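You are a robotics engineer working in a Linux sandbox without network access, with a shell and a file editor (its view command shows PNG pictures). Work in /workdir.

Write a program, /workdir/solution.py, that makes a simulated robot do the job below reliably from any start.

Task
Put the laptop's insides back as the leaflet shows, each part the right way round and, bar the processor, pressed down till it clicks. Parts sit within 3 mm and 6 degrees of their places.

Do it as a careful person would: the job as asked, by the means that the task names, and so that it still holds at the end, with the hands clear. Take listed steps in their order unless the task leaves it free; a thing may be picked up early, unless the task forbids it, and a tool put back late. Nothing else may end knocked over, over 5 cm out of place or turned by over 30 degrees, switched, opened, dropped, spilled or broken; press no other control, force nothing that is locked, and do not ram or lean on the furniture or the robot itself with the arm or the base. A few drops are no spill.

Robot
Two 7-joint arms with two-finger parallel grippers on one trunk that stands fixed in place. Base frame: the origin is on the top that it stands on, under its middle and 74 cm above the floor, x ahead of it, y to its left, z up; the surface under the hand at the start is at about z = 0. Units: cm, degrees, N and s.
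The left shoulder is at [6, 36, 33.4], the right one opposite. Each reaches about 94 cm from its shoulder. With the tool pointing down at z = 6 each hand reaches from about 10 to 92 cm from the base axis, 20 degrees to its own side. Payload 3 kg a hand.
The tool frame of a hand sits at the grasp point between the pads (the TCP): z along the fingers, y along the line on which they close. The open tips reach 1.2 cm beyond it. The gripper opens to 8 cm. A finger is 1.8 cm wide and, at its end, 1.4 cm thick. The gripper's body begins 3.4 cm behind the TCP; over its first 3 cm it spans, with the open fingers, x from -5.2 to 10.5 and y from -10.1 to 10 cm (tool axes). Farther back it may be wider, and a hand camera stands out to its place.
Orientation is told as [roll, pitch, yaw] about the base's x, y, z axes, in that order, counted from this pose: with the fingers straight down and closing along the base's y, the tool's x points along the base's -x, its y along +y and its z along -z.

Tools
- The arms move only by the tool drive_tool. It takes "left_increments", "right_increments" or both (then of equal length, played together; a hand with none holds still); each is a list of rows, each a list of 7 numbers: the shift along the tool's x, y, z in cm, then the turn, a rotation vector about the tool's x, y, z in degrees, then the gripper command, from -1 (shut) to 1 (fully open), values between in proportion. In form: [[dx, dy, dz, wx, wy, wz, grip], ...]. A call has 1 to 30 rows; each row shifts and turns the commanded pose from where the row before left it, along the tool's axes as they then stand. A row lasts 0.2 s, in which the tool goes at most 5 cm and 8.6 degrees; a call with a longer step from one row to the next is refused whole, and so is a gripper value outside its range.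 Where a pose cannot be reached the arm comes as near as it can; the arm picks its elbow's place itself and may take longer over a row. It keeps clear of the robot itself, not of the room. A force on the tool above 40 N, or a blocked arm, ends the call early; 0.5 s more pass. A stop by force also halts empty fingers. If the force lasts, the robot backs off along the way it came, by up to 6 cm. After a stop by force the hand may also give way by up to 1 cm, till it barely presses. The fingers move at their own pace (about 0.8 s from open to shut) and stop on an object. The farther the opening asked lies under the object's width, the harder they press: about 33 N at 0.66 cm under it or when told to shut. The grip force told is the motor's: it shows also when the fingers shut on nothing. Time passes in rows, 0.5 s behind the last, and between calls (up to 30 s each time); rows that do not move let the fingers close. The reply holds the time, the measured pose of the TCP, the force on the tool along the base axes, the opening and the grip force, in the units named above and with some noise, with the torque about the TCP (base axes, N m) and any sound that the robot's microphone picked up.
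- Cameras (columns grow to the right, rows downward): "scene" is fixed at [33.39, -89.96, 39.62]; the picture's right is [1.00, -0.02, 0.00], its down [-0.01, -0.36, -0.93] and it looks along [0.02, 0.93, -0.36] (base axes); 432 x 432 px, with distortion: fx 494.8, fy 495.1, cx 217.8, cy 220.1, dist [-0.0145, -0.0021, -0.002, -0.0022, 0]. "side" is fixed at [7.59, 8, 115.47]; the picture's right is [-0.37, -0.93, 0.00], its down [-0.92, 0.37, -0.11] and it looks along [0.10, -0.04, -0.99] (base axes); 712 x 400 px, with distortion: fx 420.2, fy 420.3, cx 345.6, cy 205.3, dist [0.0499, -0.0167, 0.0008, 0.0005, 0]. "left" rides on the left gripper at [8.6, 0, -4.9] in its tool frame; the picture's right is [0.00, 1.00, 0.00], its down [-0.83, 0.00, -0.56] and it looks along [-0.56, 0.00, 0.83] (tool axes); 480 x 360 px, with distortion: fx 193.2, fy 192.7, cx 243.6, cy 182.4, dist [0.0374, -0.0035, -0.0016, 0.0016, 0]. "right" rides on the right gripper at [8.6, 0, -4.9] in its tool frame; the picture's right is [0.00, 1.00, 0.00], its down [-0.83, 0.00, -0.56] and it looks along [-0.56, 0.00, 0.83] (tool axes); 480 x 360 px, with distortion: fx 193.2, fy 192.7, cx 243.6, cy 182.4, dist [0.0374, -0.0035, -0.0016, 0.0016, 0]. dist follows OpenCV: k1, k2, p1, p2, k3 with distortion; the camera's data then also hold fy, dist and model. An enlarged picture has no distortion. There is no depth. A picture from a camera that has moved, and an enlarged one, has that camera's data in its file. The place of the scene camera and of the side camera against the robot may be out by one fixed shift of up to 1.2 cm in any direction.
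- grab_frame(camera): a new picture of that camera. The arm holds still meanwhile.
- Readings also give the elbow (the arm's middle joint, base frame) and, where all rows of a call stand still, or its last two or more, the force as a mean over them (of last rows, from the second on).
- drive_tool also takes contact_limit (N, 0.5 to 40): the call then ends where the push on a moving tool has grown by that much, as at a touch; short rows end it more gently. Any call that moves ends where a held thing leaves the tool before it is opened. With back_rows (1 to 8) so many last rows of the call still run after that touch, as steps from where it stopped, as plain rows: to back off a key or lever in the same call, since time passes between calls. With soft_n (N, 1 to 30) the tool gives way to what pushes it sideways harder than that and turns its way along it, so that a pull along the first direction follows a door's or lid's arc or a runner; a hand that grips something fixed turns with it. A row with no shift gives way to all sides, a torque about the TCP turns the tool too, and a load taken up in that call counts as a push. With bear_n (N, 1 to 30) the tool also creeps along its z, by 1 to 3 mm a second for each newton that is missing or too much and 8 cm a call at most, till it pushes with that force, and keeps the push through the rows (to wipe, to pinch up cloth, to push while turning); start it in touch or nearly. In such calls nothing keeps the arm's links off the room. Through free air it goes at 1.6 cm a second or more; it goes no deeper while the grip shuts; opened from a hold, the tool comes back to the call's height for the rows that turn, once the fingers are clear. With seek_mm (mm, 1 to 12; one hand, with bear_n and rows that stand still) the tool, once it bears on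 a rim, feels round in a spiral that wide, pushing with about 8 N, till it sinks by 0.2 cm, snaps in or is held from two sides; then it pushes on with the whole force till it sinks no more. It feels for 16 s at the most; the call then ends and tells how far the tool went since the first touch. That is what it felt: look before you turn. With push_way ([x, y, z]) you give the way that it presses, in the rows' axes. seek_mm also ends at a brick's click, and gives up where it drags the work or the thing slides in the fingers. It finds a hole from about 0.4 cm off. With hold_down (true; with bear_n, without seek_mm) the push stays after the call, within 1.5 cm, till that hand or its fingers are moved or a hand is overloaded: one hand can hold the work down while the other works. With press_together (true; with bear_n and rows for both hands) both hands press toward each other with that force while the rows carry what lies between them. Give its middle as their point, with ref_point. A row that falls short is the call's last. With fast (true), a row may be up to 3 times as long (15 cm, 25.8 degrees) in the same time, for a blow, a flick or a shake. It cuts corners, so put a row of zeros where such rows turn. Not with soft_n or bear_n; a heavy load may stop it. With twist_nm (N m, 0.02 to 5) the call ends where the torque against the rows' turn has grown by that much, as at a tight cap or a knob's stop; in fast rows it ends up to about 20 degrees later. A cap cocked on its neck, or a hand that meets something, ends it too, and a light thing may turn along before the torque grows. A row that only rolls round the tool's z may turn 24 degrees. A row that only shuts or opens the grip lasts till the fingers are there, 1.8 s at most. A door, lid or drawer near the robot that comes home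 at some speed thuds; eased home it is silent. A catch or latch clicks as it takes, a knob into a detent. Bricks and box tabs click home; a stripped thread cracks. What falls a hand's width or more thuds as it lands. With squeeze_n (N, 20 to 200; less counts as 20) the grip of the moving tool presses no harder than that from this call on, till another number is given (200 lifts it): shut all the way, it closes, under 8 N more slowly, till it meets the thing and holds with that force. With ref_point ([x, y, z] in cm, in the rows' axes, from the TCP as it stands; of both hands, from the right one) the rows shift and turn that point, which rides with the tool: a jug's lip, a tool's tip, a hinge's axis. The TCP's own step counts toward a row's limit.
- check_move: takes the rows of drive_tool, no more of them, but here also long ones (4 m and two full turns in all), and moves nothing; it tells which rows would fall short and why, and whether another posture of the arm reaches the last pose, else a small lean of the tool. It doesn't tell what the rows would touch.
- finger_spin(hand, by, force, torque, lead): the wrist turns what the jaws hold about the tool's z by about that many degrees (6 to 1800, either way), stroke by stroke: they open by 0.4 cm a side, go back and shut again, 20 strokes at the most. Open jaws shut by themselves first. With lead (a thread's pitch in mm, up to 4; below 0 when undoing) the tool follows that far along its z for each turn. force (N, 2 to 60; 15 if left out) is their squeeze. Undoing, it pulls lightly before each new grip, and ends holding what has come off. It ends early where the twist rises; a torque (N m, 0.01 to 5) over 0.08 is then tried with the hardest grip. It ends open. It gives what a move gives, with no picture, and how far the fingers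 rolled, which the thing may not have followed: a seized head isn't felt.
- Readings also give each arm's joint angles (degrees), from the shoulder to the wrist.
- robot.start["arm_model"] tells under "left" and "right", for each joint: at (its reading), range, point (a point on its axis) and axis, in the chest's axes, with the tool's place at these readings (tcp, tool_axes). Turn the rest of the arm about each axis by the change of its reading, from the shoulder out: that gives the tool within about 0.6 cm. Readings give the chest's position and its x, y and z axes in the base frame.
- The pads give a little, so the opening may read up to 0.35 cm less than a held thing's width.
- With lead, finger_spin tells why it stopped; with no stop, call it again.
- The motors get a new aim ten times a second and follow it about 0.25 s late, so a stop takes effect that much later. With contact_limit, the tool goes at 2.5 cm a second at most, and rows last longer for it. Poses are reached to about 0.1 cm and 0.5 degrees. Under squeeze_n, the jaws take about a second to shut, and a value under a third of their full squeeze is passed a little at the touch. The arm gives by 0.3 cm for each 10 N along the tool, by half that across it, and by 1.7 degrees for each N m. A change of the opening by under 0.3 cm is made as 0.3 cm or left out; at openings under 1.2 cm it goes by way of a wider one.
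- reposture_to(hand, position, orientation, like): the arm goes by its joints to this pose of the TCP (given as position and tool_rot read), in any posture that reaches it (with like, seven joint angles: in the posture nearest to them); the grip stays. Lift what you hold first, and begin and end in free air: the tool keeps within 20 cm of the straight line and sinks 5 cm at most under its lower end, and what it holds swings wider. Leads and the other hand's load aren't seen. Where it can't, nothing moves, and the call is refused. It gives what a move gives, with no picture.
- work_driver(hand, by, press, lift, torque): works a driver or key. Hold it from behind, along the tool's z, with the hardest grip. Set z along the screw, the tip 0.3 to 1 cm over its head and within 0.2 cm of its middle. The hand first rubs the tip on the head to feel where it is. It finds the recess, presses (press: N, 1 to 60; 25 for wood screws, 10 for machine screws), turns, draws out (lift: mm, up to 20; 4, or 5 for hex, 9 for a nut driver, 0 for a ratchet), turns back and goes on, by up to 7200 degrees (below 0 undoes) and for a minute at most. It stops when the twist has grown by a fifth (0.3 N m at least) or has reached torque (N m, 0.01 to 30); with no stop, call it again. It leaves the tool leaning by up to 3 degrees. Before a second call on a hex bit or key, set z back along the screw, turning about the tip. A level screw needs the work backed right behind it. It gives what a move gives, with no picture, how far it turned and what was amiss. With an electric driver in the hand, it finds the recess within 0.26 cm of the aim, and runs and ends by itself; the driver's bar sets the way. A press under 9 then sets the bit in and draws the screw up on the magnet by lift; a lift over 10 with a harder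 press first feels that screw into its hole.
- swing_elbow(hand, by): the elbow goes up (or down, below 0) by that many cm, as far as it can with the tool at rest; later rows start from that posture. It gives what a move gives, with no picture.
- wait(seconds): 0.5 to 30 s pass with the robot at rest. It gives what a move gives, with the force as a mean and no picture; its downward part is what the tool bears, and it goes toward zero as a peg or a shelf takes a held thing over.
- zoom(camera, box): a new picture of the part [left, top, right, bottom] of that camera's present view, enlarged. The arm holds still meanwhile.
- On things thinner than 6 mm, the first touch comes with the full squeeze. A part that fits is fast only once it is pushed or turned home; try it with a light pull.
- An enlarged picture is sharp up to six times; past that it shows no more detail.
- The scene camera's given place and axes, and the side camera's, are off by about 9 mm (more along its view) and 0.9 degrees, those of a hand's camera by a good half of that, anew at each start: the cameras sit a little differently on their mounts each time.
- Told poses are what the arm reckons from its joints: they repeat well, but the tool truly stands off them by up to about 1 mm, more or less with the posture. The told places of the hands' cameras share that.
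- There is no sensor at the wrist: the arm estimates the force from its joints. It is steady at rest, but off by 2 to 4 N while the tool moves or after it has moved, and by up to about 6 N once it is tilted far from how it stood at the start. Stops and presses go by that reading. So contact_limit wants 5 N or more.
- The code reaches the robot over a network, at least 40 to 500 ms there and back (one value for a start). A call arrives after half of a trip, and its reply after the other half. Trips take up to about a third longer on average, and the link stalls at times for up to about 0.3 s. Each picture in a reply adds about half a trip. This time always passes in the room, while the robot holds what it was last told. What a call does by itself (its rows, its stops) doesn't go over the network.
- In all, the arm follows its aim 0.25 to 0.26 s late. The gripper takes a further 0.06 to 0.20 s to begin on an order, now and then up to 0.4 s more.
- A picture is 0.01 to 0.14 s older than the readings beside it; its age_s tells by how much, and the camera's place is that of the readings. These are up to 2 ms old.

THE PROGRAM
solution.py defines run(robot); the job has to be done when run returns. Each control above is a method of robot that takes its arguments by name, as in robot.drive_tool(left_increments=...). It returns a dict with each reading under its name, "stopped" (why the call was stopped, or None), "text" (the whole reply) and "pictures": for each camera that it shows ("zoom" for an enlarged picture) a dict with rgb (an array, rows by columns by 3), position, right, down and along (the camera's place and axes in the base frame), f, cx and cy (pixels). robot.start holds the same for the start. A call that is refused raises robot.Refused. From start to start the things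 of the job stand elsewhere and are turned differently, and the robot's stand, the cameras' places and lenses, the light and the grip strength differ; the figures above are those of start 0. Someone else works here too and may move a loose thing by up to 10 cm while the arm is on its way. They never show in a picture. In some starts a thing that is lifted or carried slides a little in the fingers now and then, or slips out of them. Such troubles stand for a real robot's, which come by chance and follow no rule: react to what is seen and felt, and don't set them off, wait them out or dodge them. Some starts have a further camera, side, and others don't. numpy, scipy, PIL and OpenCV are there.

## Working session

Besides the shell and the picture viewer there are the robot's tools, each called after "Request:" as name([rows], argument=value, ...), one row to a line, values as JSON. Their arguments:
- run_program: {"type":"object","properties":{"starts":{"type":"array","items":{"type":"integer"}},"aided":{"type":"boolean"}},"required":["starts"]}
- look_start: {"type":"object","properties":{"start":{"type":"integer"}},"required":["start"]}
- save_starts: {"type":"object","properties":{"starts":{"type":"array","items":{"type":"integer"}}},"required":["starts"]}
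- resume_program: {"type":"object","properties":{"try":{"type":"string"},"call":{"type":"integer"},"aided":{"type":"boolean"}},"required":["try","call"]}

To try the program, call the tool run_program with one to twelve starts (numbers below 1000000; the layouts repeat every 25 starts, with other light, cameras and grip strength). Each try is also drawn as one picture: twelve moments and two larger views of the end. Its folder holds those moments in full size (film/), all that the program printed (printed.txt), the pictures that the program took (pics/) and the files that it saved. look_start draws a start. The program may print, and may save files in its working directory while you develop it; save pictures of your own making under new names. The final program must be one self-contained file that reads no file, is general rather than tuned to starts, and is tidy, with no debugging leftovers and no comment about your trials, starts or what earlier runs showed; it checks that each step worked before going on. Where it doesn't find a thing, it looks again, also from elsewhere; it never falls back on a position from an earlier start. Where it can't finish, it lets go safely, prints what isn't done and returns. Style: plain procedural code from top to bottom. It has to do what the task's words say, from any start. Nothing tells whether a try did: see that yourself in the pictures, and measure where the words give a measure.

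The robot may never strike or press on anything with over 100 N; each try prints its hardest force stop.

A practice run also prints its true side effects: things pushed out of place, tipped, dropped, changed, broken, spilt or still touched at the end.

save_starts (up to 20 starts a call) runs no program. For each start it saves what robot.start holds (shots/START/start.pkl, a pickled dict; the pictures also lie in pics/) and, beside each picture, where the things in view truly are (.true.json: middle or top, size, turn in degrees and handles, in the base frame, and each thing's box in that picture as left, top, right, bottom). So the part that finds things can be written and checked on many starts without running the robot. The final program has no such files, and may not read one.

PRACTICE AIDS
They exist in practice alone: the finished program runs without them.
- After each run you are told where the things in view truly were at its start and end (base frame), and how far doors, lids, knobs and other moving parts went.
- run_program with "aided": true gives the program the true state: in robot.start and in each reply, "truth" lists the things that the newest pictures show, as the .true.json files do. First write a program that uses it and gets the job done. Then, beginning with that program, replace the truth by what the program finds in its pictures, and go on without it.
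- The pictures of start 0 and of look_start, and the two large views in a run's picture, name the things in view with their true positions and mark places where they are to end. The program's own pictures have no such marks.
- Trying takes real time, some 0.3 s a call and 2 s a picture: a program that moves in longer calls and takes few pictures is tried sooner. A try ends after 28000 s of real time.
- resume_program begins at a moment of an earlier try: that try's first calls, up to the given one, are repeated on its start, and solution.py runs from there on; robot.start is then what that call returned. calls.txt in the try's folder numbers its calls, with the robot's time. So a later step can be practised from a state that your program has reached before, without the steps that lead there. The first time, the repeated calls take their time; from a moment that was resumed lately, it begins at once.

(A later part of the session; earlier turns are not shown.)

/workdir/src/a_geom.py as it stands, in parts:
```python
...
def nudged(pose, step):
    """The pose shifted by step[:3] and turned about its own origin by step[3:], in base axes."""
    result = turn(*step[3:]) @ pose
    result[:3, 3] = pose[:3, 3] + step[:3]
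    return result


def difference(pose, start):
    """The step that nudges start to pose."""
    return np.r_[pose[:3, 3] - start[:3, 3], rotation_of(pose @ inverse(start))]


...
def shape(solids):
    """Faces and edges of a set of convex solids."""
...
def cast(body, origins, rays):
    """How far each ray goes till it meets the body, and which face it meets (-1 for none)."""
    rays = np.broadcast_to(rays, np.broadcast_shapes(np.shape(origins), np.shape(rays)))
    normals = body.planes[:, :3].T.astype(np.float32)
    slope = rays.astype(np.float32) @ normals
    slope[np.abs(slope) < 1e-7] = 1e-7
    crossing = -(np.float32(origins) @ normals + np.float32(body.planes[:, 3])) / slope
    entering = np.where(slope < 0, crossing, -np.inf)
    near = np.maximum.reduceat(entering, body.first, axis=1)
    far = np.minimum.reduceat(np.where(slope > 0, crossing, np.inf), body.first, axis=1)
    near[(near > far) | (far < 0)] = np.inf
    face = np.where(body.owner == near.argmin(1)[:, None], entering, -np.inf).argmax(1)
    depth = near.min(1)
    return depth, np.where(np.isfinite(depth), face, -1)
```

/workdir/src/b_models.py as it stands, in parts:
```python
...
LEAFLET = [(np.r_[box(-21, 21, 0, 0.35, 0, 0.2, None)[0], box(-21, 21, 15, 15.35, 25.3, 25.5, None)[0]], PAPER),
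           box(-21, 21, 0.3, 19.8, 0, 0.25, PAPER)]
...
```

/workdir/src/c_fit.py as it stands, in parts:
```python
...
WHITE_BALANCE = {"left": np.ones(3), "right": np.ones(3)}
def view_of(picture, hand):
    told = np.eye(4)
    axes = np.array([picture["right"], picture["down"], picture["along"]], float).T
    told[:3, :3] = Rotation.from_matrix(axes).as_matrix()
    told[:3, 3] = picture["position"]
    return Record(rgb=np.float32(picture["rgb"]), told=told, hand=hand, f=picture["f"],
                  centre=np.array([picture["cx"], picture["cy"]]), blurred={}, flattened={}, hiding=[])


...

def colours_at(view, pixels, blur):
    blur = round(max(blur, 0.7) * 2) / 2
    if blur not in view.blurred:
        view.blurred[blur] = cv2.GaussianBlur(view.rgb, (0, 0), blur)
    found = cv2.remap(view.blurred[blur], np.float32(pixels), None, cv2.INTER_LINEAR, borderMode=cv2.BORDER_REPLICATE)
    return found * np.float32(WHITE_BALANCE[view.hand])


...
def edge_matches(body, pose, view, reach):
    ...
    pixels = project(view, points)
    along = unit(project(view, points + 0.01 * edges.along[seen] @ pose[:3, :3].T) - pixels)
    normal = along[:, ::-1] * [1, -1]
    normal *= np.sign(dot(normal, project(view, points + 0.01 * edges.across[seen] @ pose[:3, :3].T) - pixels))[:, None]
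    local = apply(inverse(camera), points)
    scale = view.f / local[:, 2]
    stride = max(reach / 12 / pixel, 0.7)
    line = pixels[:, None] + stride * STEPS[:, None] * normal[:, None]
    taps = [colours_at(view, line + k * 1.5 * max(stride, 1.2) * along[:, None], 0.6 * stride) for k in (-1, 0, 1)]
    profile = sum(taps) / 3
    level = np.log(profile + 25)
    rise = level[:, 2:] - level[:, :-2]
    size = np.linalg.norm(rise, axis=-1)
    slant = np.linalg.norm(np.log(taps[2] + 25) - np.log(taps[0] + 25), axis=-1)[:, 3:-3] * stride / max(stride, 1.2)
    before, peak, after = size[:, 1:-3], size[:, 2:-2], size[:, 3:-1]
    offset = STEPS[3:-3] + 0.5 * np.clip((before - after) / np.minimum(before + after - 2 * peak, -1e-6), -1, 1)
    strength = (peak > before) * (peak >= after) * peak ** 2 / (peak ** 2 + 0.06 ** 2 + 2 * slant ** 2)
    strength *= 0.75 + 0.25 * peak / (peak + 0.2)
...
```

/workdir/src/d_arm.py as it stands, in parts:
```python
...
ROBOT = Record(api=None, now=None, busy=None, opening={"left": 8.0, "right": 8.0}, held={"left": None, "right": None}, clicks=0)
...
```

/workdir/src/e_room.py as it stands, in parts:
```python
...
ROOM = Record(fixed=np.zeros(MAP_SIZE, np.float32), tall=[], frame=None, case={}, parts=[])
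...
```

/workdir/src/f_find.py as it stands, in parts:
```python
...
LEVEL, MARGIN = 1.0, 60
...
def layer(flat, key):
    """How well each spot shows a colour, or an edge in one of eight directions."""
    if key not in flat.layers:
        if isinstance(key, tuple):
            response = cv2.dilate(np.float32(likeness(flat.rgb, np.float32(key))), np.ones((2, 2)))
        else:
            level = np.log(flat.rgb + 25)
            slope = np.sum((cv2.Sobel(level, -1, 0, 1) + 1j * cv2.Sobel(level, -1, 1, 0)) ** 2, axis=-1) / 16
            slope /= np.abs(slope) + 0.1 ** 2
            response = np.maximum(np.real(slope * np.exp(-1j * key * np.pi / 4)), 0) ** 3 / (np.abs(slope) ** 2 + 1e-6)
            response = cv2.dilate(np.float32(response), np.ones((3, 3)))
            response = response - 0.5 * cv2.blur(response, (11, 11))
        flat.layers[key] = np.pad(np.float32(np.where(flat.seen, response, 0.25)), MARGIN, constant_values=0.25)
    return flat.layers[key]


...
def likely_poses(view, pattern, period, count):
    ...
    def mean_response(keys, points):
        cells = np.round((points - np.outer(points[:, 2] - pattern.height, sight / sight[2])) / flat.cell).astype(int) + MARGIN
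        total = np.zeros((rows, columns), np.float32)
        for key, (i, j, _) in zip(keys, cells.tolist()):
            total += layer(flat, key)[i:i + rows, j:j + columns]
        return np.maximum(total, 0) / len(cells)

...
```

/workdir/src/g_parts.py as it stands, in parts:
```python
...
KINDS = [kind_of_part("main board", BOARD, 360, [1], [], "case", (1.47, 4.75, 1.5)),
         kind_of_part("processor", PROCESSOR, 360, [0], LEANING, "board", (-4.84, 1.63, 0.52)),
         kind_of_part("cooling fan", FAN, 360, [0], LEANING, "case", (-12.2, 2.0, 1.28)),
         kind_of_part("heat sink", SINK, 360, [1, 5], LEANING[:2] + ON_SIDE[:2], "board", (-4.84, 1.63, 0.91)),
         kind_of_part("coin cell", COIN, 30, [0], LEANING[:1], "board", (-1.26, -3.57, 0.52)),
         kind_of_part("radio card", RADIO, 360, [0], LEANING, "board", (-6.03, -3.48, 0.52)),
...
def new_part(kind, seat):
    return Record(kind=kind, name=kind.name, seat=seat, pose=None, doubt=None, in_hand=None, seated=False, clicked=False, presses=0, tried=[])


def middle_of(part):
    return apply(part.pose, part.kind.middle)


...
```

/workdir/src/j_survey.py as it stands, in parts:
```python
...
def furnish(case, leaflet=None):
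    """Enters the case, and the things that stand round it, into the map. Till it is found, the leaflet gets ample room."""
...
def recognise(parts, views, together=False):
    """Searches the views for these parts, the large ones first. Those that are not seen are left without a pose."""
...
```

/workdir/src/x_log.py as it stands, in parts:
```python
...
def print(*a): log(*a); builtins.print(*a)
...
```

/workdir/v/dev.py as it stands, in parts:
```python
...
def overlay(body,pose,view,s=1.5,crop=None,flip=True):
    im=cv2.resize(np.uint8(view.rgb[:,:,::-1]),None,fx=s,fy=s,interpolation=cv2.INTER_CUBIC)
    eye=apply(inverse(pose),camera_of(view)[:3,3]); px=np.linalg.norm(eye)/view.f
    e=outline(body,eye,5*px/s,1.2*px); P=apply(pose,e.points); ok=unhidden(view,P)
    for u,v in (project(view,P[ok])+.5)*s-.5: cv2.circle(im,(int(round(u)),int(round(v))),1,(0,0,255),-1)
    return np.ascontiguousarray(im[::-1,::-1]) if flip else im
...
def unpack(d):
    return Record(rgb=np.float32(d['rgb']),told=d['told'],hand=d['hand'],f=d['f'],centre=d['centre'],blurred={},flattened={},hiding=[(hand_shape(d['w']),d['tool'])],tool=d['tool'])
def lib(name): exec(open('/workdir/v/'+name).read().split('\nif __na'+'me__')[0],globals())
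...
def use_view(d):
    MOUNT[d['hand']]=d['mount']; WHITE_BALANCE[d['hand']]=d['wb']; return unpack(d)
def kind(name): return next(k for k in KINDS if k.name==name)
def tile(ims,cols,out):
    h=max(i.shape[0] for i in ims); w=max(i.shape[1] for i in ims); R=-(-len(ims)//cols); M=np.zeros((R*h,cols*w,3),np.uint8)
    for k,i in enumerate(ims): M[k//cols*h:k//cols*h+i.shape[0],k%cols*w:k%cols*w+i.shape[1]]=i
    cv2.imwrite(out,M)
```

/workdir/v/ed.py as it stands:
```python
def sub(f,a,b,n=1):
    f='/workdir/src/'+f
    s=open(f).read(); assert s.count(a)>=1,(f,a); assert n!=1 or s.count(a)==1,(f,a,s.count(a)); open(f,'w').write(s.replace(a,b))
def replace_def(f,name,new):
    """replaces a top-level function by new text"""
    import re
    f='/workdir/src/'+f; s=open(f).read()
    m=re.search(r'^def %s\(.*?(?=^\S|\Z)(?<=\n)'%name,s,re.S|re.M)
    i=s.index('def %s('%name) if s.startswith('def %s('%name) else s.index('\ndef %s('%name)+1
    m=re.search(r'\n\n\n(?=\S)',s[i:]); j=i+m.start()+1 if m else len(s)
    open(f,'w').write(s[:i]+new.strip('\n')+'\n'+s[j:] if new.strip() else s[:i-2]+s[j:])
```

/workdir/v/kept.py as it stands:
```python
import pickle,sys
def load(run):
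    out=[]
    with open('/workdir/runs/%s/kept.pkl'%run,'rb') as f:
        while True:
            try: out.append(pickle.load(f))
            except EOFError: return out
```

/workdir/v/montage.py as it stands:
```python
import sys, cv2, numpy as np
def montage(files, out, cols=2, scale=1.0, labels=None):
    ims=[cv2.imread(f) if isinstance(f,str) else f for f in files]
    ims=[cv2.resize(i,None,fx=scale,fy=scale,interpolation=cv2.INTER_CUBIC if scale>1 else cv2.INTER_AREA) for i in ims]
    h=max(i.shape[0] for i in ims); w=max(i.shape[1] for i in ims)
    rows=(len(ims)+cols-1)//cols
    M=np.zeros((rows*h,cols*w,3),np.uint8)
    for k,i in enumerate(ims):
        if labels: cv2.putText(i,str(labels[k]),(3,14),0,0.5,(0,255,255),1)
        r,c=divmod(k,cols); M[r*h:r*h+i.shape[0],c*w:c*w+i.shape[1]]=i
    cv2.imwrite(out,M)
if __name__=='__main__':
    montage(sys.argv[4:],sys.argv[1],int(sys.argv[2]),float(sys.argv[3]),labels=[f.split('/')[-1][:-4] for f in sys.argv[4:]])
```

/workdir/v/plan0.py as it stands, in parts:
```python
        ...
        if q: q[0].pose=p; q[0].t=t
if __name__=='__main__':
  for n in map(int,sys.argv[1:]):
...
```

```bash
cd /workdir && cat runs/031_start4/printed.txt | tail -5; tail -2 runs/031_start4/calls.txt; cat /sys/fs/cgroup/memory.max /sys/fs/cgroup/memory.peak /sys/fs/cgroup/memory.events 2>/dev/null; dmesg 2>/dev/null | tail -5; nproc; cat > /tmp/m1.py <<'E'
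exec(open('/workdir/v/dev.py').read())
import resource
def mem(): return resource.getrusage(resource.RUSAGE_SELF).ru_maxrss//1024
print('import',mem())
K=kept(sys.argv[1]) if False else None
fh=open('/workdir/runs/%s/kept.pkl'%sys.argv[1],'rb'); cases={}
while True:
    tag,name,n,pose,views=pickle.load(fh)
    if tag=='case': ROOM.case[name]=pose
    if tag=='leaflet': leaf=pose
    if tag=='survey': break
furnish(ROOM.case['left'],leaf); ROOM.parts=[new_part(k,s) for k in KINDS for s in k.seats]
vs=[use_view(d) for d in views]
for v in vs: v.hiding+=ROOM.tall
print('loaded',mem(),len(vs)); t=time.time(); recognise(ROOM.parts,vs); print('recognised',mem(),time.time()-t)
print('layers',sum(l.nbytes for v in vs for f in v.flattened.values() for l in f.layers.values())>>20,'blurred',sum(b.nbytes for v in vs for b in v.blurred.values())>>20,'flat',sum(f.rgb.nbytes for v in vs for f in v.flattened.values())>>20)
for p in ROOM.parts: print(p.name,None if p.pose is None else middle_of(p).round(1),end='; ')
E
export OMP_NUM_THREADS=1 OPENBLAS_NUM_THREADS=1; python3 /tmp/m1.py 031_start6
```

```text
118 122.0 s drive_tool
119 122.7 s zoom
2
import 82
loaded 137 18
recognised 694 29.332528829574585
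layers 241 blurred 106 flat 15
main board [48.7 16.4  1.6]; processor [ 22.4 -23.    0.1]; cooling fan [24.3 16.1  1.3]; heat sink [17.   7.   1.2]; coin cell [ 28.1 -57.    0.3]; radio card [ 37.7 -48.9   0.4]; memory stick [ 24.6 -39.9   1. ]; memory stick [ 24.6 -50.2   1. ]; lid hinge [  8.9 -51.3   0.6]; lid hinge [ 50.8 -20.9   0.6]; port board [ 31.4 -51.4   1.2]; power jack [24.9 22.9  1. ]; flat battery [ 58.5 -46.6   0.4]; hard drive [ 14.1 -17.2   0.3]; speaker [ 38.8 -42.6   1.4]; speaker [ 37.3 -39.1   0.8]; 
```

```bash
cd /workdir && python3 - <<'E'
import sys; sys.path.insert(0,'v')
from ed import *
sub('c_fit.py','rgb=np.float32(picture["rgb"])','rgb=np.uint8(picture["rgb"])')
replace_def('c_fit.py','colours_at','''def colours_at(view, pixels, blur):
    blurred = cv2.GaussianBlur(np.float32(view.rgb), (0, 0), max(blur, 0.7))
    found = cv2.remap(blurred, np.float32(pixels), None, cv2.INTER_LINEAR, borderMode=cv2.BORDER_REPLICATE)
    return found * np.float32(WHITE_BALANCE[view.hand])
''')
sub('c_fit.py',' blurred={},','')
sub('c_fit.py','''    taps = [colours_at(view, line + k * 1.5 * max(stride, 1.2) * along[:, None], 0.6 * stride) for k in (-1, 0, 1)]
''','''    lines = [line + k * 1.5 * max(stride, 1.2) * along[:, None] for k in (-1, 0, 1)]
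    taps = np.split(colours_at(view, np.concatenate(lines), 0.6 * stride), 3)
''')
sub('f_find.py','np.pad(np.float32(np.where(flat.seen, response, 0.25)), MARGIN, constant_values=0.25)','np.pad(np.int8(np.where(flat.seen, 100 * response, 25)), MARGIN, constant_values=25)')
sub('f_find.py','"""How well each spot shows a colour, or an edge in one of eight directions."""','"""How well, in per cent, each spot shows a colour, or an edge in one of eight directions."""')
sub('f_find.py','total = np.zeros((rows, columns), np.float32)','total = np.zeros((rows, columns), np.int16)')
sub('f_find.py','return np.maximum(total, 0) / len(cells)','return np.maximum(total, 0) / np.float32(100 * len(cells))')
sub('a_geom.py','''    rays = np.broadcast_to(rays, np.broadcast_shapes(np.shape(origins), np.shape(rays)))
''','''    rays = np.broadcast_to(rays, np.broadcast_shapes(np.shape(origins), np.shape(rays)))
    if len(rays) * len(body.planes) > 4e5:
        halves = zip(np.array_split(np.broadcast_to(origins, rays.shape), 2), np.array_split(rays, 2))
        return tuple(map(np.concatenate, zip(*[cast(body, *half) for half in halves])))
''')
E
sed -i 's/^print(.layers.*$//' /tmp/m1.py; sed -i 's/rgb=np.float32(d\[.rgb.\])/rgb=d["rgb"]/' v/dev.py
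export OMP_NUM_THREADS=1 OPENBLAS_NUM_THREADS=1; python3 /tmp/m1.py 031_start6; echo; cat runs/031_start23/log.txt | cut -c1-220; grep -n "LID HINGE" -A75 runs/031_start22/log.txt | tail -75 | cut -c1-190
```

```text
import 82
loaded 118 18
recognised 369 26.190250396728516
main board [48.7 16.4  1.6]; processor [ 22.5 -23.    0.1]; cooling fan [24.3 16.1  1.3]; heat sink [17.   7.   1.2]; coin cell [ 28.1 -57.    0.3]; radio card [ 37.7 -48.9   0.4]; memory stick [ 24.6 -39.9   1. ]; memory stick [ 24.6 -50.1   1. ]; lid hinge [  8.9 -51.3   0.6]; lid hinge [ 50.8 -20.9   0.6]; port board [ 31.4 -51.4   1.2]; power jack [24.9 23.2  1. ]; flat battery [ 58.5 -46.6   0.4]; hard drive [ 14.1 -17.2   0.3]; speaker [ 38.8 -42.6   1.4]; speaker [ 37.3 -39.1   0.8]; 
calib [29 22s] right [ 36.39 -16.03   0.  ] yaw -90 tilt 0 [0.83 0.85 0.89]
     check row 11: the arm would meet the other arm; short by 0.5 cm and 5.0 degrees; no clear posture reaches the last p
   TROUBLE [48 44s] the left hand cannot reach [ 32. -20.  14.]
Stopped: the left hand cannot reach [ 32. -20.  14.]
Not done: main board, processor, cooling fan, heat sink, coin cell, radio card, memory stick, memory stick, lid hinge, lid hinge, port board, power jack, flat battery, hard drive, speaker, speaker
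end [50 49s] cpu 7
153-   recognise [498 1024s] 2 views cpu 2 [ 30.63 -12.91   2.08] yaw -180 tilt 105
154-  examine [498 1024s] lid hinge right True [ 30.63 -12.3    1.89] yaw -180 tilt 105 ev 0.30 
155-  plan [498 1024s] lid hinge right ASIDE [20.3   0.29  0.47] yaw -45 tilt 42 w 3.20 [0.   0.7  0.23] pitch 24 depth 0.91 drop 0.00 spread 0.9 cost 4.4
156-   TROUBLE [501 1031s] the lid hinge is no longer where it was
157-   recognise [507 1038s] 2 views cpu 2 [ 30.54 -12.53   0.96] yaw -0 tilt 6
158-  examine [507 1038s] lid hinge right True [ 30.64 -12.3    1.87] yaw 179 tilt 105 ev 0.32 
159-  plan [507 1038s] lid hinge right ASIDE [20.24  0.24  0.38] yaw -45 tilt 33 w 3.20 [0.   0.7  0.23] pitch -12 depth 0.63 drop 0.07 spread 0.9 cost 4.8
160-   TROUBLE [511 1050s] the lid hinge is no longer where it was
161-   recognise [518 1064s] 2 views cpu 2 [ 33.54 -15.22   1.05] yaw 90 tilt 16
162-  examine [518 1064s] lid hinge right True [ 33.36 -15.22   1.63] yaw 90 tilt 17 ev 0.32 
163-  plan [518 1064s] lid hinge right SEAT w 2.40 [0.   0.   1.25] pitch 12 depth 0.54 drop 0.00 spread 0.9 cost 1.4
164-   TROUBLE [521 1072s] the lid hinge is no longer where it was
165-   recognise [527 1080s] 2 views cpu 1 [ 30.91 -13.02   2.08] yaw 179 tilt 97
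166-  examine [527 1080s] lid hinge right True [ 30.9  -12.39   1.97] yaw 179 tilt 95 ev 0.40 
167-  plan [527 1080s] lid hinge left ASIDE [38.34 16.    0.58] yaw -90 tilt 33 w 3.20 [0.   0.7  0.23] pitch -12 depth 0.67 drop 0.09 spread 0.9 cost 5.3
168-   TROUBLE [532 1095s] the lid hinge is no longer where it was
169-   recognise [538 1102s] 2 views cpu 2 [ 29.64 -11.82   1.77] yaw 1 tilt 98
170-  examine [538 1102s] lid hinge left True [ 29.64 -12.44   1.69] yaw 1 tilt 98 ev 0.33 
171-  plan [538 1102s] lid hinge left ASIDE [38.34 16.    0.58] yaw -90 tilt 33 w 3.20 [0.   0.7  0.23] pitch -12 depth 0.54 drop 0.02 spread 0.9 cost 4.8
172-   TROUBLE [541 1113s] the lid hinge is no longer where it was
173-   recognise [547 1125s] 2 views cpu 2 [ 29.71 -11.81   1.95] yaw 0 tilt 99
174-  examine [547 1125s] lid hinge left True [ 29.69 -12.43   1.73] yaw 1 tilt 98 ev 0.34 
175-  plan [547 1125s] lid hinge left ASIDE [36.3  13.7   0.67] yaw -135 tilt 42 w 3.20 [0.   0.7  0.23] pitch 24 depth 0.70 drop 0.00 spread 0.9 cost 4.8
176-   TROUBLE [550 1131s] the lid hinge is no longer where it was
177-   recognise [556 1137s] 2 views cpu 2 [ 29.59 -11.83   1.82] yaw -1 tilt 99
178-  examine [556 1137s] lid hinge left True [ 29.7  -12.45   1.7 ] yaw 1 tilt 99 ev 0.33 
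179-  plan [556 1137s] lid hinge left ASIDE [38.22 16.    0.45] yaw -90 tilt 21 w 3.20 [0.   0.7  0.23] pitch 45 depth 0.43 drop 0.14 spread 0.9 cost 5.6
180-   TROUBLE [563 1153s] the lid hinge was not gripped as planned
181-   recognise [570 1161s] 2 views cpu 1 [ 29.7  -11.82   1.93] yaw 1 tilt 99
182-  examine [570 1161s] lid hinge left True [ 29.71 -12.44   1.73] yaw 1 tilt 98 ev 0.32 
183-  plan [570 1161s] lid hinge right ASIDE [20.24  0.24  0.38] yaw -45 tilt 33 w 3.20 [0.   0.7  0.23] pitch -12 depth 0.57 drop 0.03 spread 0.9 cost 6.5
184-   TROUBLE [575 1176s] the lid hinge is no longer where it was
185-     stretch [575 1176s] right [151.8, -19.6, -122.7, 172.9, -7.2, -13.8, -56.8]
186-   recognise [584 1192s] 2 views cpu 1 [ 30.6  -12.91   2.03] yaw 179 tilt 104
187-  examine [584 1192s] lid hinge right True [ 30.61 -12.31   1.89] yaw 180 tilt 105 ev 0.32 
188-  plan [584 1192s] lid hinge right ASIDE [20.23  0.23  0.36] yaw -45 tilt 31 w 3.20 [0.   0.7  0.23] pitch 35 depth 0.74 drop 0.08 spread 0.9 cost 6.2
189-   TROUBLE [587 1199s] the lid hinge is no longer where it was
190-   recognise [593 1207s] 2 views cpu 2 [ 30.57 -12.91   2.08] yaw 178 tilt 105
191-  examine [593 1207s] lid hinge right True [ 30.59 -12.31   1.9 ] yaw 179 tilt 105 ev 0.31 
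192-  plan [593 1207s] lid hinge left ASIDE [38.34 16.    0.58] yaw -90 tilt 33 w 3.20 [0.   0.7  0.23] pitch -12 depth 0.65 drop 0.08 spread 0.9 cost 6.7
193-   TROUBLE [598 1224s] the lid hinge is no longer where it was
194-   recognise [604 1232s] 2 views cpu 1 [ 29.66 -11.82   1.9 ] yaw 1 tilt 99
195-  examine [604 1232s] lid hinge left True [ 29.66 -12.43   1.8 ] yaw 2 tilt 99 ev 0.34 
196-  plan [604 1232s] lid hinge left ASIDE [38.22 16.    0.45] yaw -90 tilt 21 w 3.20 [0.   0.7  0.23] pitch -24 depth 0.36 drop 0.31 spread 0.9 cost 6.5
197-   TROUBLE [607 1242s] the lid hinge is no longer where it was
198-   recognise [613 1254s] 2 views cpu 2 [ 29.7  -11.8    1.89] yaw 0 tilt 99
199-  examine [613 1254s] lid hinge left True [ 29.69 -12.42   1.77] yaw 1 tilt 98 ev 0.32 
200-  plan [613 1254s] lid hinge left ASIDE [38.32 16.    0.56] yaw -90 tilt 31 w 3.20 [0.   0.7  0.23] pitch 35 depth 0.65 drop 0.04 spread 0.9 cost 7.5
201-   TROUBLE [616 1260s] the lid hinge is no longer where it was
202-   recognise [622 1267s] 2 views cpu 1 [ 27.38 -15.21   1.95] yaw -89 tilt 98
203-  examine [622 1267s] lid hinge left True [ 26.76 -15.21   1.85] yaw -90 tilt 98 ev 0.34 
204-  plan [622 1267s] lid hinge left ASIDE [36.3  13.7   0.67] yaw -135 tilt 42 w 3.20 [0.   0.7  0.23] pitch 24 depth 0.84 drop 0.00 spread 0.9 cost 5.1
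205-   TROUBLE [625 1275s] the lid hinge is no longer where it was
206-   recognise [631 1285s] 2 views cpu 1 [ 30.11 -11.85   1.61] yaw 1 tilt 108
207-  examine [631 1285s] lid hinge left True [ 30.14 -12.41   1.26] yaw 2 tilt 107 ev 0.38 
208-  plan [631 1285s] lid hinge left ASIDE [38.32 14.    0.56] yaw -90 tilt 31 w 3.20 [0.   0.7  0.23] pitch 35 depth 0.28 drop 0.00 spread 0.7 cost 11.9
209-   TROUBLE [634 1291s] the lid hinge is no longer where it was
210-   recognise [640 1298s] 2 views cpu 1 [ 29.71 -11.82   1.78] yaw 2 tilt 99
211-  examine [640 1298s] lid hinge left True [ 29.72 -12.44   1.65] yaw 2 tilt 99 ev 0.33 
212-  plan [640 1298s] lid hinge left ASIDE [38.34 16.    0.58] yaw -90 tilt 33 w 3.20 [0.   0.7  0.23] pitch -12 depth 0.52 drop 0.00 spread 0.9 cost 9.2
213-   TROUBLE [643 1309s] the lid hinge is no longer where it was
214-   recognise [649 1320s] 2 views cpu 1 [ 29.65 -11.81   1.98] yaw -1 tilt 98
215-  examine [649 1320s] lid hinge left True [ 29.71 -12.44   1.74] yaw 1 tilt 98 ev 0.34 
216-  plan [649 1320s] lid hinge left ASIDE [36.3  13.7   0.67] yaw -135 tilt 42 w 3.20 [0.   0.7  0.23] pitch 24 depth 0.70 drop 0.00 spread 0.9 cost 9.3
217-   TROUBLE [652 1325s] the lid hinge is no longer where it was
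218-   recognise [658 1332s] 2 views cpu 1 [ 29.7  -11.82   1.83] yaw 1 tilt 100
219-  examine [658 1332s] lid hinge left True [ 29.7  -12.43   1.73] yaw 1 tilt 99 ev 0.33 
220-  plan [658 1332s] lid hinge right ASIDE [20.24  0.24  0.38] yaw -45 tilt 33 w 3.20 [0.   0.7  0.23] pitch -12 depth 0.55 drop 0.02 spread 0.9 cost 10.2
221-   TROUBLE [663 1346s] the lid hinge is no longer where it was
222-     stretch [663 1346s] right [155.0, -20.2, -126.8, 173.2, -9.0, -16.2, -56.3]
223-   recognise [672 1362s] 2 views cpu 1 [27.42 -9.56  2.11] yaw -92 tilt 98
224-  examine [672 1362s] lid hinge right True [26.78 -9.53  1.93] yaw -91 tilt 95 ev 0.41 
225-  plan [672 1362s] lid hinge left ASIDE [36.3  13.7   0.67] yaw -135 tilt 42 w 3.20 [0.   0.7  0.23] pitch 24 depth 0.89 drop 0.00 spread 0.9 cost 5.1
226-   TROUBLE [681 1389s] the lid hinge was not gripped as planned
227-   recognise [688 1399s] 2 views cpu 2 [26.73 -6.22  1.07] yaw 89 tilt 4
```

```bash
cd /workdir && sed -n '4,22p;128,152p' runs/031_start22/log.txt | cut -c1-190; cat > v/ex.py <<'E'
# python3 v/ex.py RUN tag name from_call [count]  -> /tmp/a.png
exec(open('/workdir/v/dev.py').read())
def stream(run):
    fh=open('/workdir/runs/%s/kept.pkl'%run,'rb')
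    while True:
        try: yield pickle.load(fh)
        except Exception: return
def setup(run):
    leaf=None
    for tag,name,n,pose,views in stream(run):
        if tag=='case': ROOM.case[name]=pose
        if tag=='leaflet': leaf=pose; break
    furnish(nudged(ROOM.case["left"], difference(ROOM.case["right"], ROOM.case["left"]) / 2),leaf); ROOM.parts=[new_part(k,s) for k in KINDS for s in k.seats]; ROBOT.busy='right'
if __name__=='__main__':
    run,tag0,name0,n0=sys.argv[1:5]; cnt=int(sys.argv[5]) if len(sys.argv)>5 else 3; ims=[]; k=0
    for tag,name,n,pose,views in stream(run):
        if tag==tag0 and name0 in name and n>=int(n0) and k<cnt:
            k+=1
            for d in views:
                v=use_view(d); body=shape(LEAFLET) if tag=='leaflet' else kind(name).body
                im=overlay(body,pose,v,1.0) if pose is not None else np.ascontiguousarray(v.rgb[::-1,::-1,::-1])
                cv2.putText(im,'%d'%n,(5,20),0,0.7,(0,0,255),2); ims.append(im)
    tile(ims,3 if len(ims)!=4 else 2,'/tmp/a.png')
E
export OMP_NUM_THREADS=1 OPENBLAS_NUM_THREADS=1; python3 v/ex.py 031_start22 examine hinge 470 3
```

```text
   recognise [119 315s] 18 views cpu 28 
      main board [51.62 20.09  1.55] yaw -129 tilt 3 
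      processor [ 19.5  -11.63   0.14] yaw 2 tilt 2 
      cooling fan [ 9.75 -8.95  0.59] yaw 63 tilt 1 
      heat sink [12.92 19.18  1.15] yaw 138 tilt 1 
      coin cell [ 27.55 -56.49   0.32] yaw 10 tilt 2 
      radio card [ 31.46 -45.03   1.01] yaw -92 tilt 2 
      memory stick [ 24.52 -50.18   0.98] yaw -90 tilt 1 
      memory stick [ 24.57 -40.05   0.96] yaw -90 tilt 1 
      lid hinge [ 55.72 -41.16   0.59] yaw 115 tilt 4 
      lid hinge [ 30.55 -12.4    1.88] yaw -0 tilt 6 
      port board [ 31.8  -51.42   1.21] yaw -85 tilt 1 
      power jack [51.81 -7.35  0.59] yaw 159 tilt 1 
      flat battery [ 52.86 -54.32   0.57] yaw -150 tilt 1 
      hard drive [29.4  19.03  1.1 ] yaw 29 tilt 3 
      speaker [ 40.52 -44.27   0.79] yaw 90 tilt 1 
      speaker [ 39.4  -37.45   0.85] yaw 88 tilt 3
  examine [125 355s] processor left True [ 19.55 -11.6    0.19] yaw 2 tilt 0 ev 0.75 
MAIN BOARD [125 355s]
   release [437 918s] [-0.06  0.06  0.36 -0.14  0.05  0.06] [-2.4, 3.9, 5.0]
  examine [445 928s] memory stick right True [ 38.44 -22.15   2.27] yaw -90 tilt 0 ev 0.60 [-0.03 -0.04  0.06  0.25  0.23  0.4 ]
   touch [445 928s] right [ 38.47 -22.11   3.65] yaw -0 tilt 0
   touched [449 936s] [-0.01 -0.03  0.15] [-1.2, 2.5, 4.2]
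   bear [450 939s] 12 {'soft_n': 3} [ 0.04  0.01 -0.02] [-3.1, 1.4, 11.5]
     HEARD [451 941s] drive_tool heard: snap
   bear [451 941s] 20 {'soft_n': 3} [-0.04 -0.01 -0.11] [-2.4, 0.4, 20.2]
LID HINGE [452 943s]
  examine [458 950s] lid hinge right True [ 55.73 -41.16   0.48] yaw 118 tilt 0 ev 0.74 
  plan [458 950s] lid hinge right SEAT w 2.40 [0.   0.   1.25] pitch 0 depth 0.63 drop 0.00 spread 0.9 cost 0.0
   hold [467 969s] w 2.31 [-0.02 -0.02 -0.03] [ 0.08 -0.21 -0.06] 0.66
   hold [470 974s] w 2.31 [-0.01 -0.03 -0.04] [ 0.05  0.29 -0.06] 0.73
   seat [ 0.01  0.06  0.    0.01 -0.   -0.  ]
     STOPPED [476 990s] drive_tool stopped in row 6 (right hand): it sank and bears again, or is held from two sides; the commanded pose is now the measured one
   bear [476 990s] 7 {'seek_mm': 2} [ 0.14 -0.06 -0.21] [-0.9, 2.4, 3.2]
   release [476 990s] [ 0.11 -0.03  0.25  0.31 -0.27  0.86] [-0.9, 2.4, 3.2]
  examine [484 1000s] lid hinge right True [45.85 -3.45  1.98] yaw 90 tilt 3 ev 0.67 [ 0.02  0.01  0.05 -2.6   0.37  0.22]
   touch [484 1000s] right [45.82 -3.49  3.8 ] yaw -0 tilt 0
   touched [488 1008s] [ 0.01 -0.01  0.16] [-0.3, 0.9, 3.7]
   bear [489 1011s] 12 {'soft_n': 3} [ 0.01  0.04 -0.02] [-3.1, 1.3, 12.3]
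   bear [490 1013s] 20 {'soft_n': 3} [-0.01  0.   -0.02] [-0.7, -0.5, 18.4]
     HEARD [491 1015s] drive_tool heard: snap
   bear [491 1015s] 30 {'soft_n': 3} [-0.03 -0.04 -0.09] [-1.9, -0.3, 29.5]
     STOPPED [492 1017s] drive_tool stopped in row 2 (right hand): the force on the tool passed its limit at 40 N (the readings are from after the stop); the commanded pose is now the me
LID HINGE [492 1017s]
```

View /tmp/a.png

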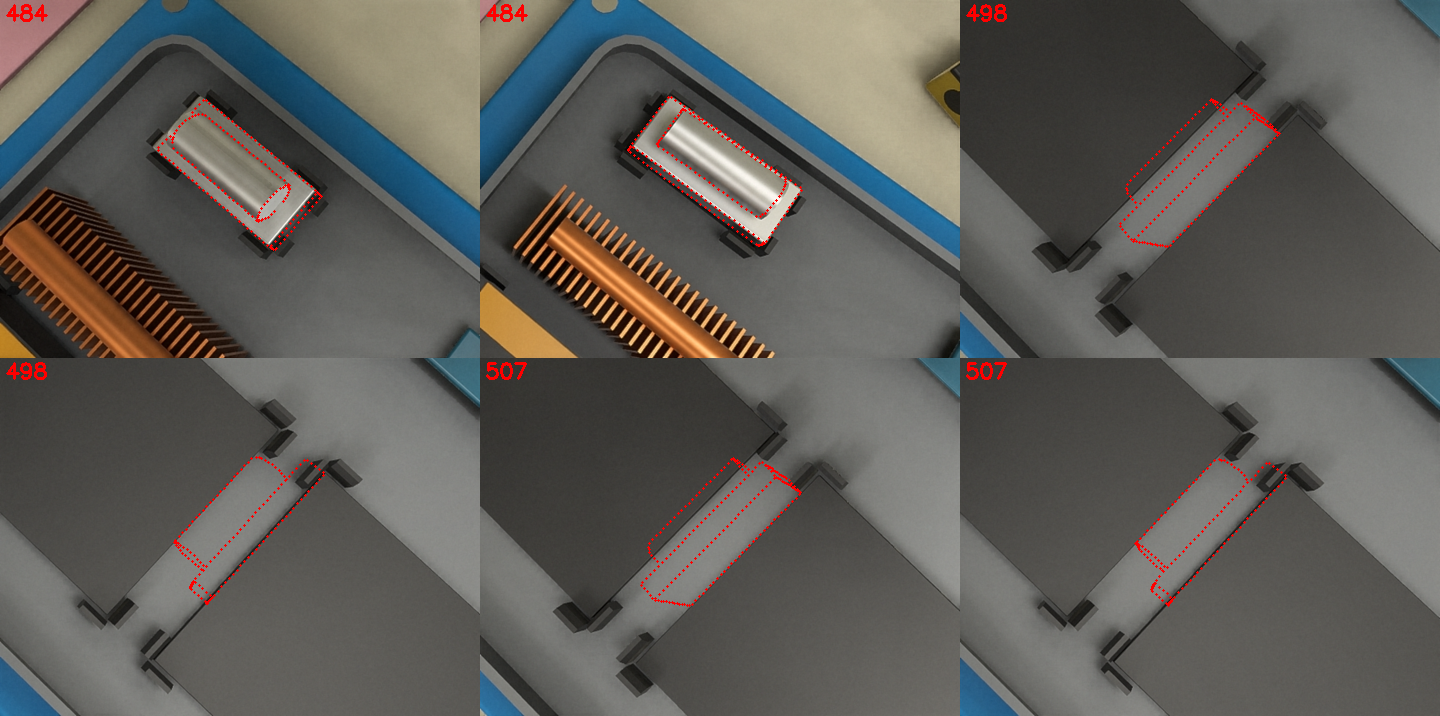

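```bash
cd /workdir; wc -l src/*.py; free -m; nproc
```

```text
   146 src/a_geom.py
    80 src/b_models.py
   245 src/c_fit.py
   146 src/d_arm.py
   237 src/e_room.py
   130 src/f_find.py
    64 src/g_parts.py
   218 src/h_grasp.py
   180 src/i_handle.py
   145 src/j_survey.py
   216 src/j_wedge.py
   122 src/k_job.py
    59 src/x_aided.py
    11 src/x_base.py
    28 src/x_body.py
    25 src/x_close.py
    62 src/x_collect.py
    95 src/x_log.py
    21 src/x_test.py
  2230 total
               total        used        free      shared  buff/cache   available
Mem:            3984         352        3285          13         573        3632
Swap:              0           0           0
2
```

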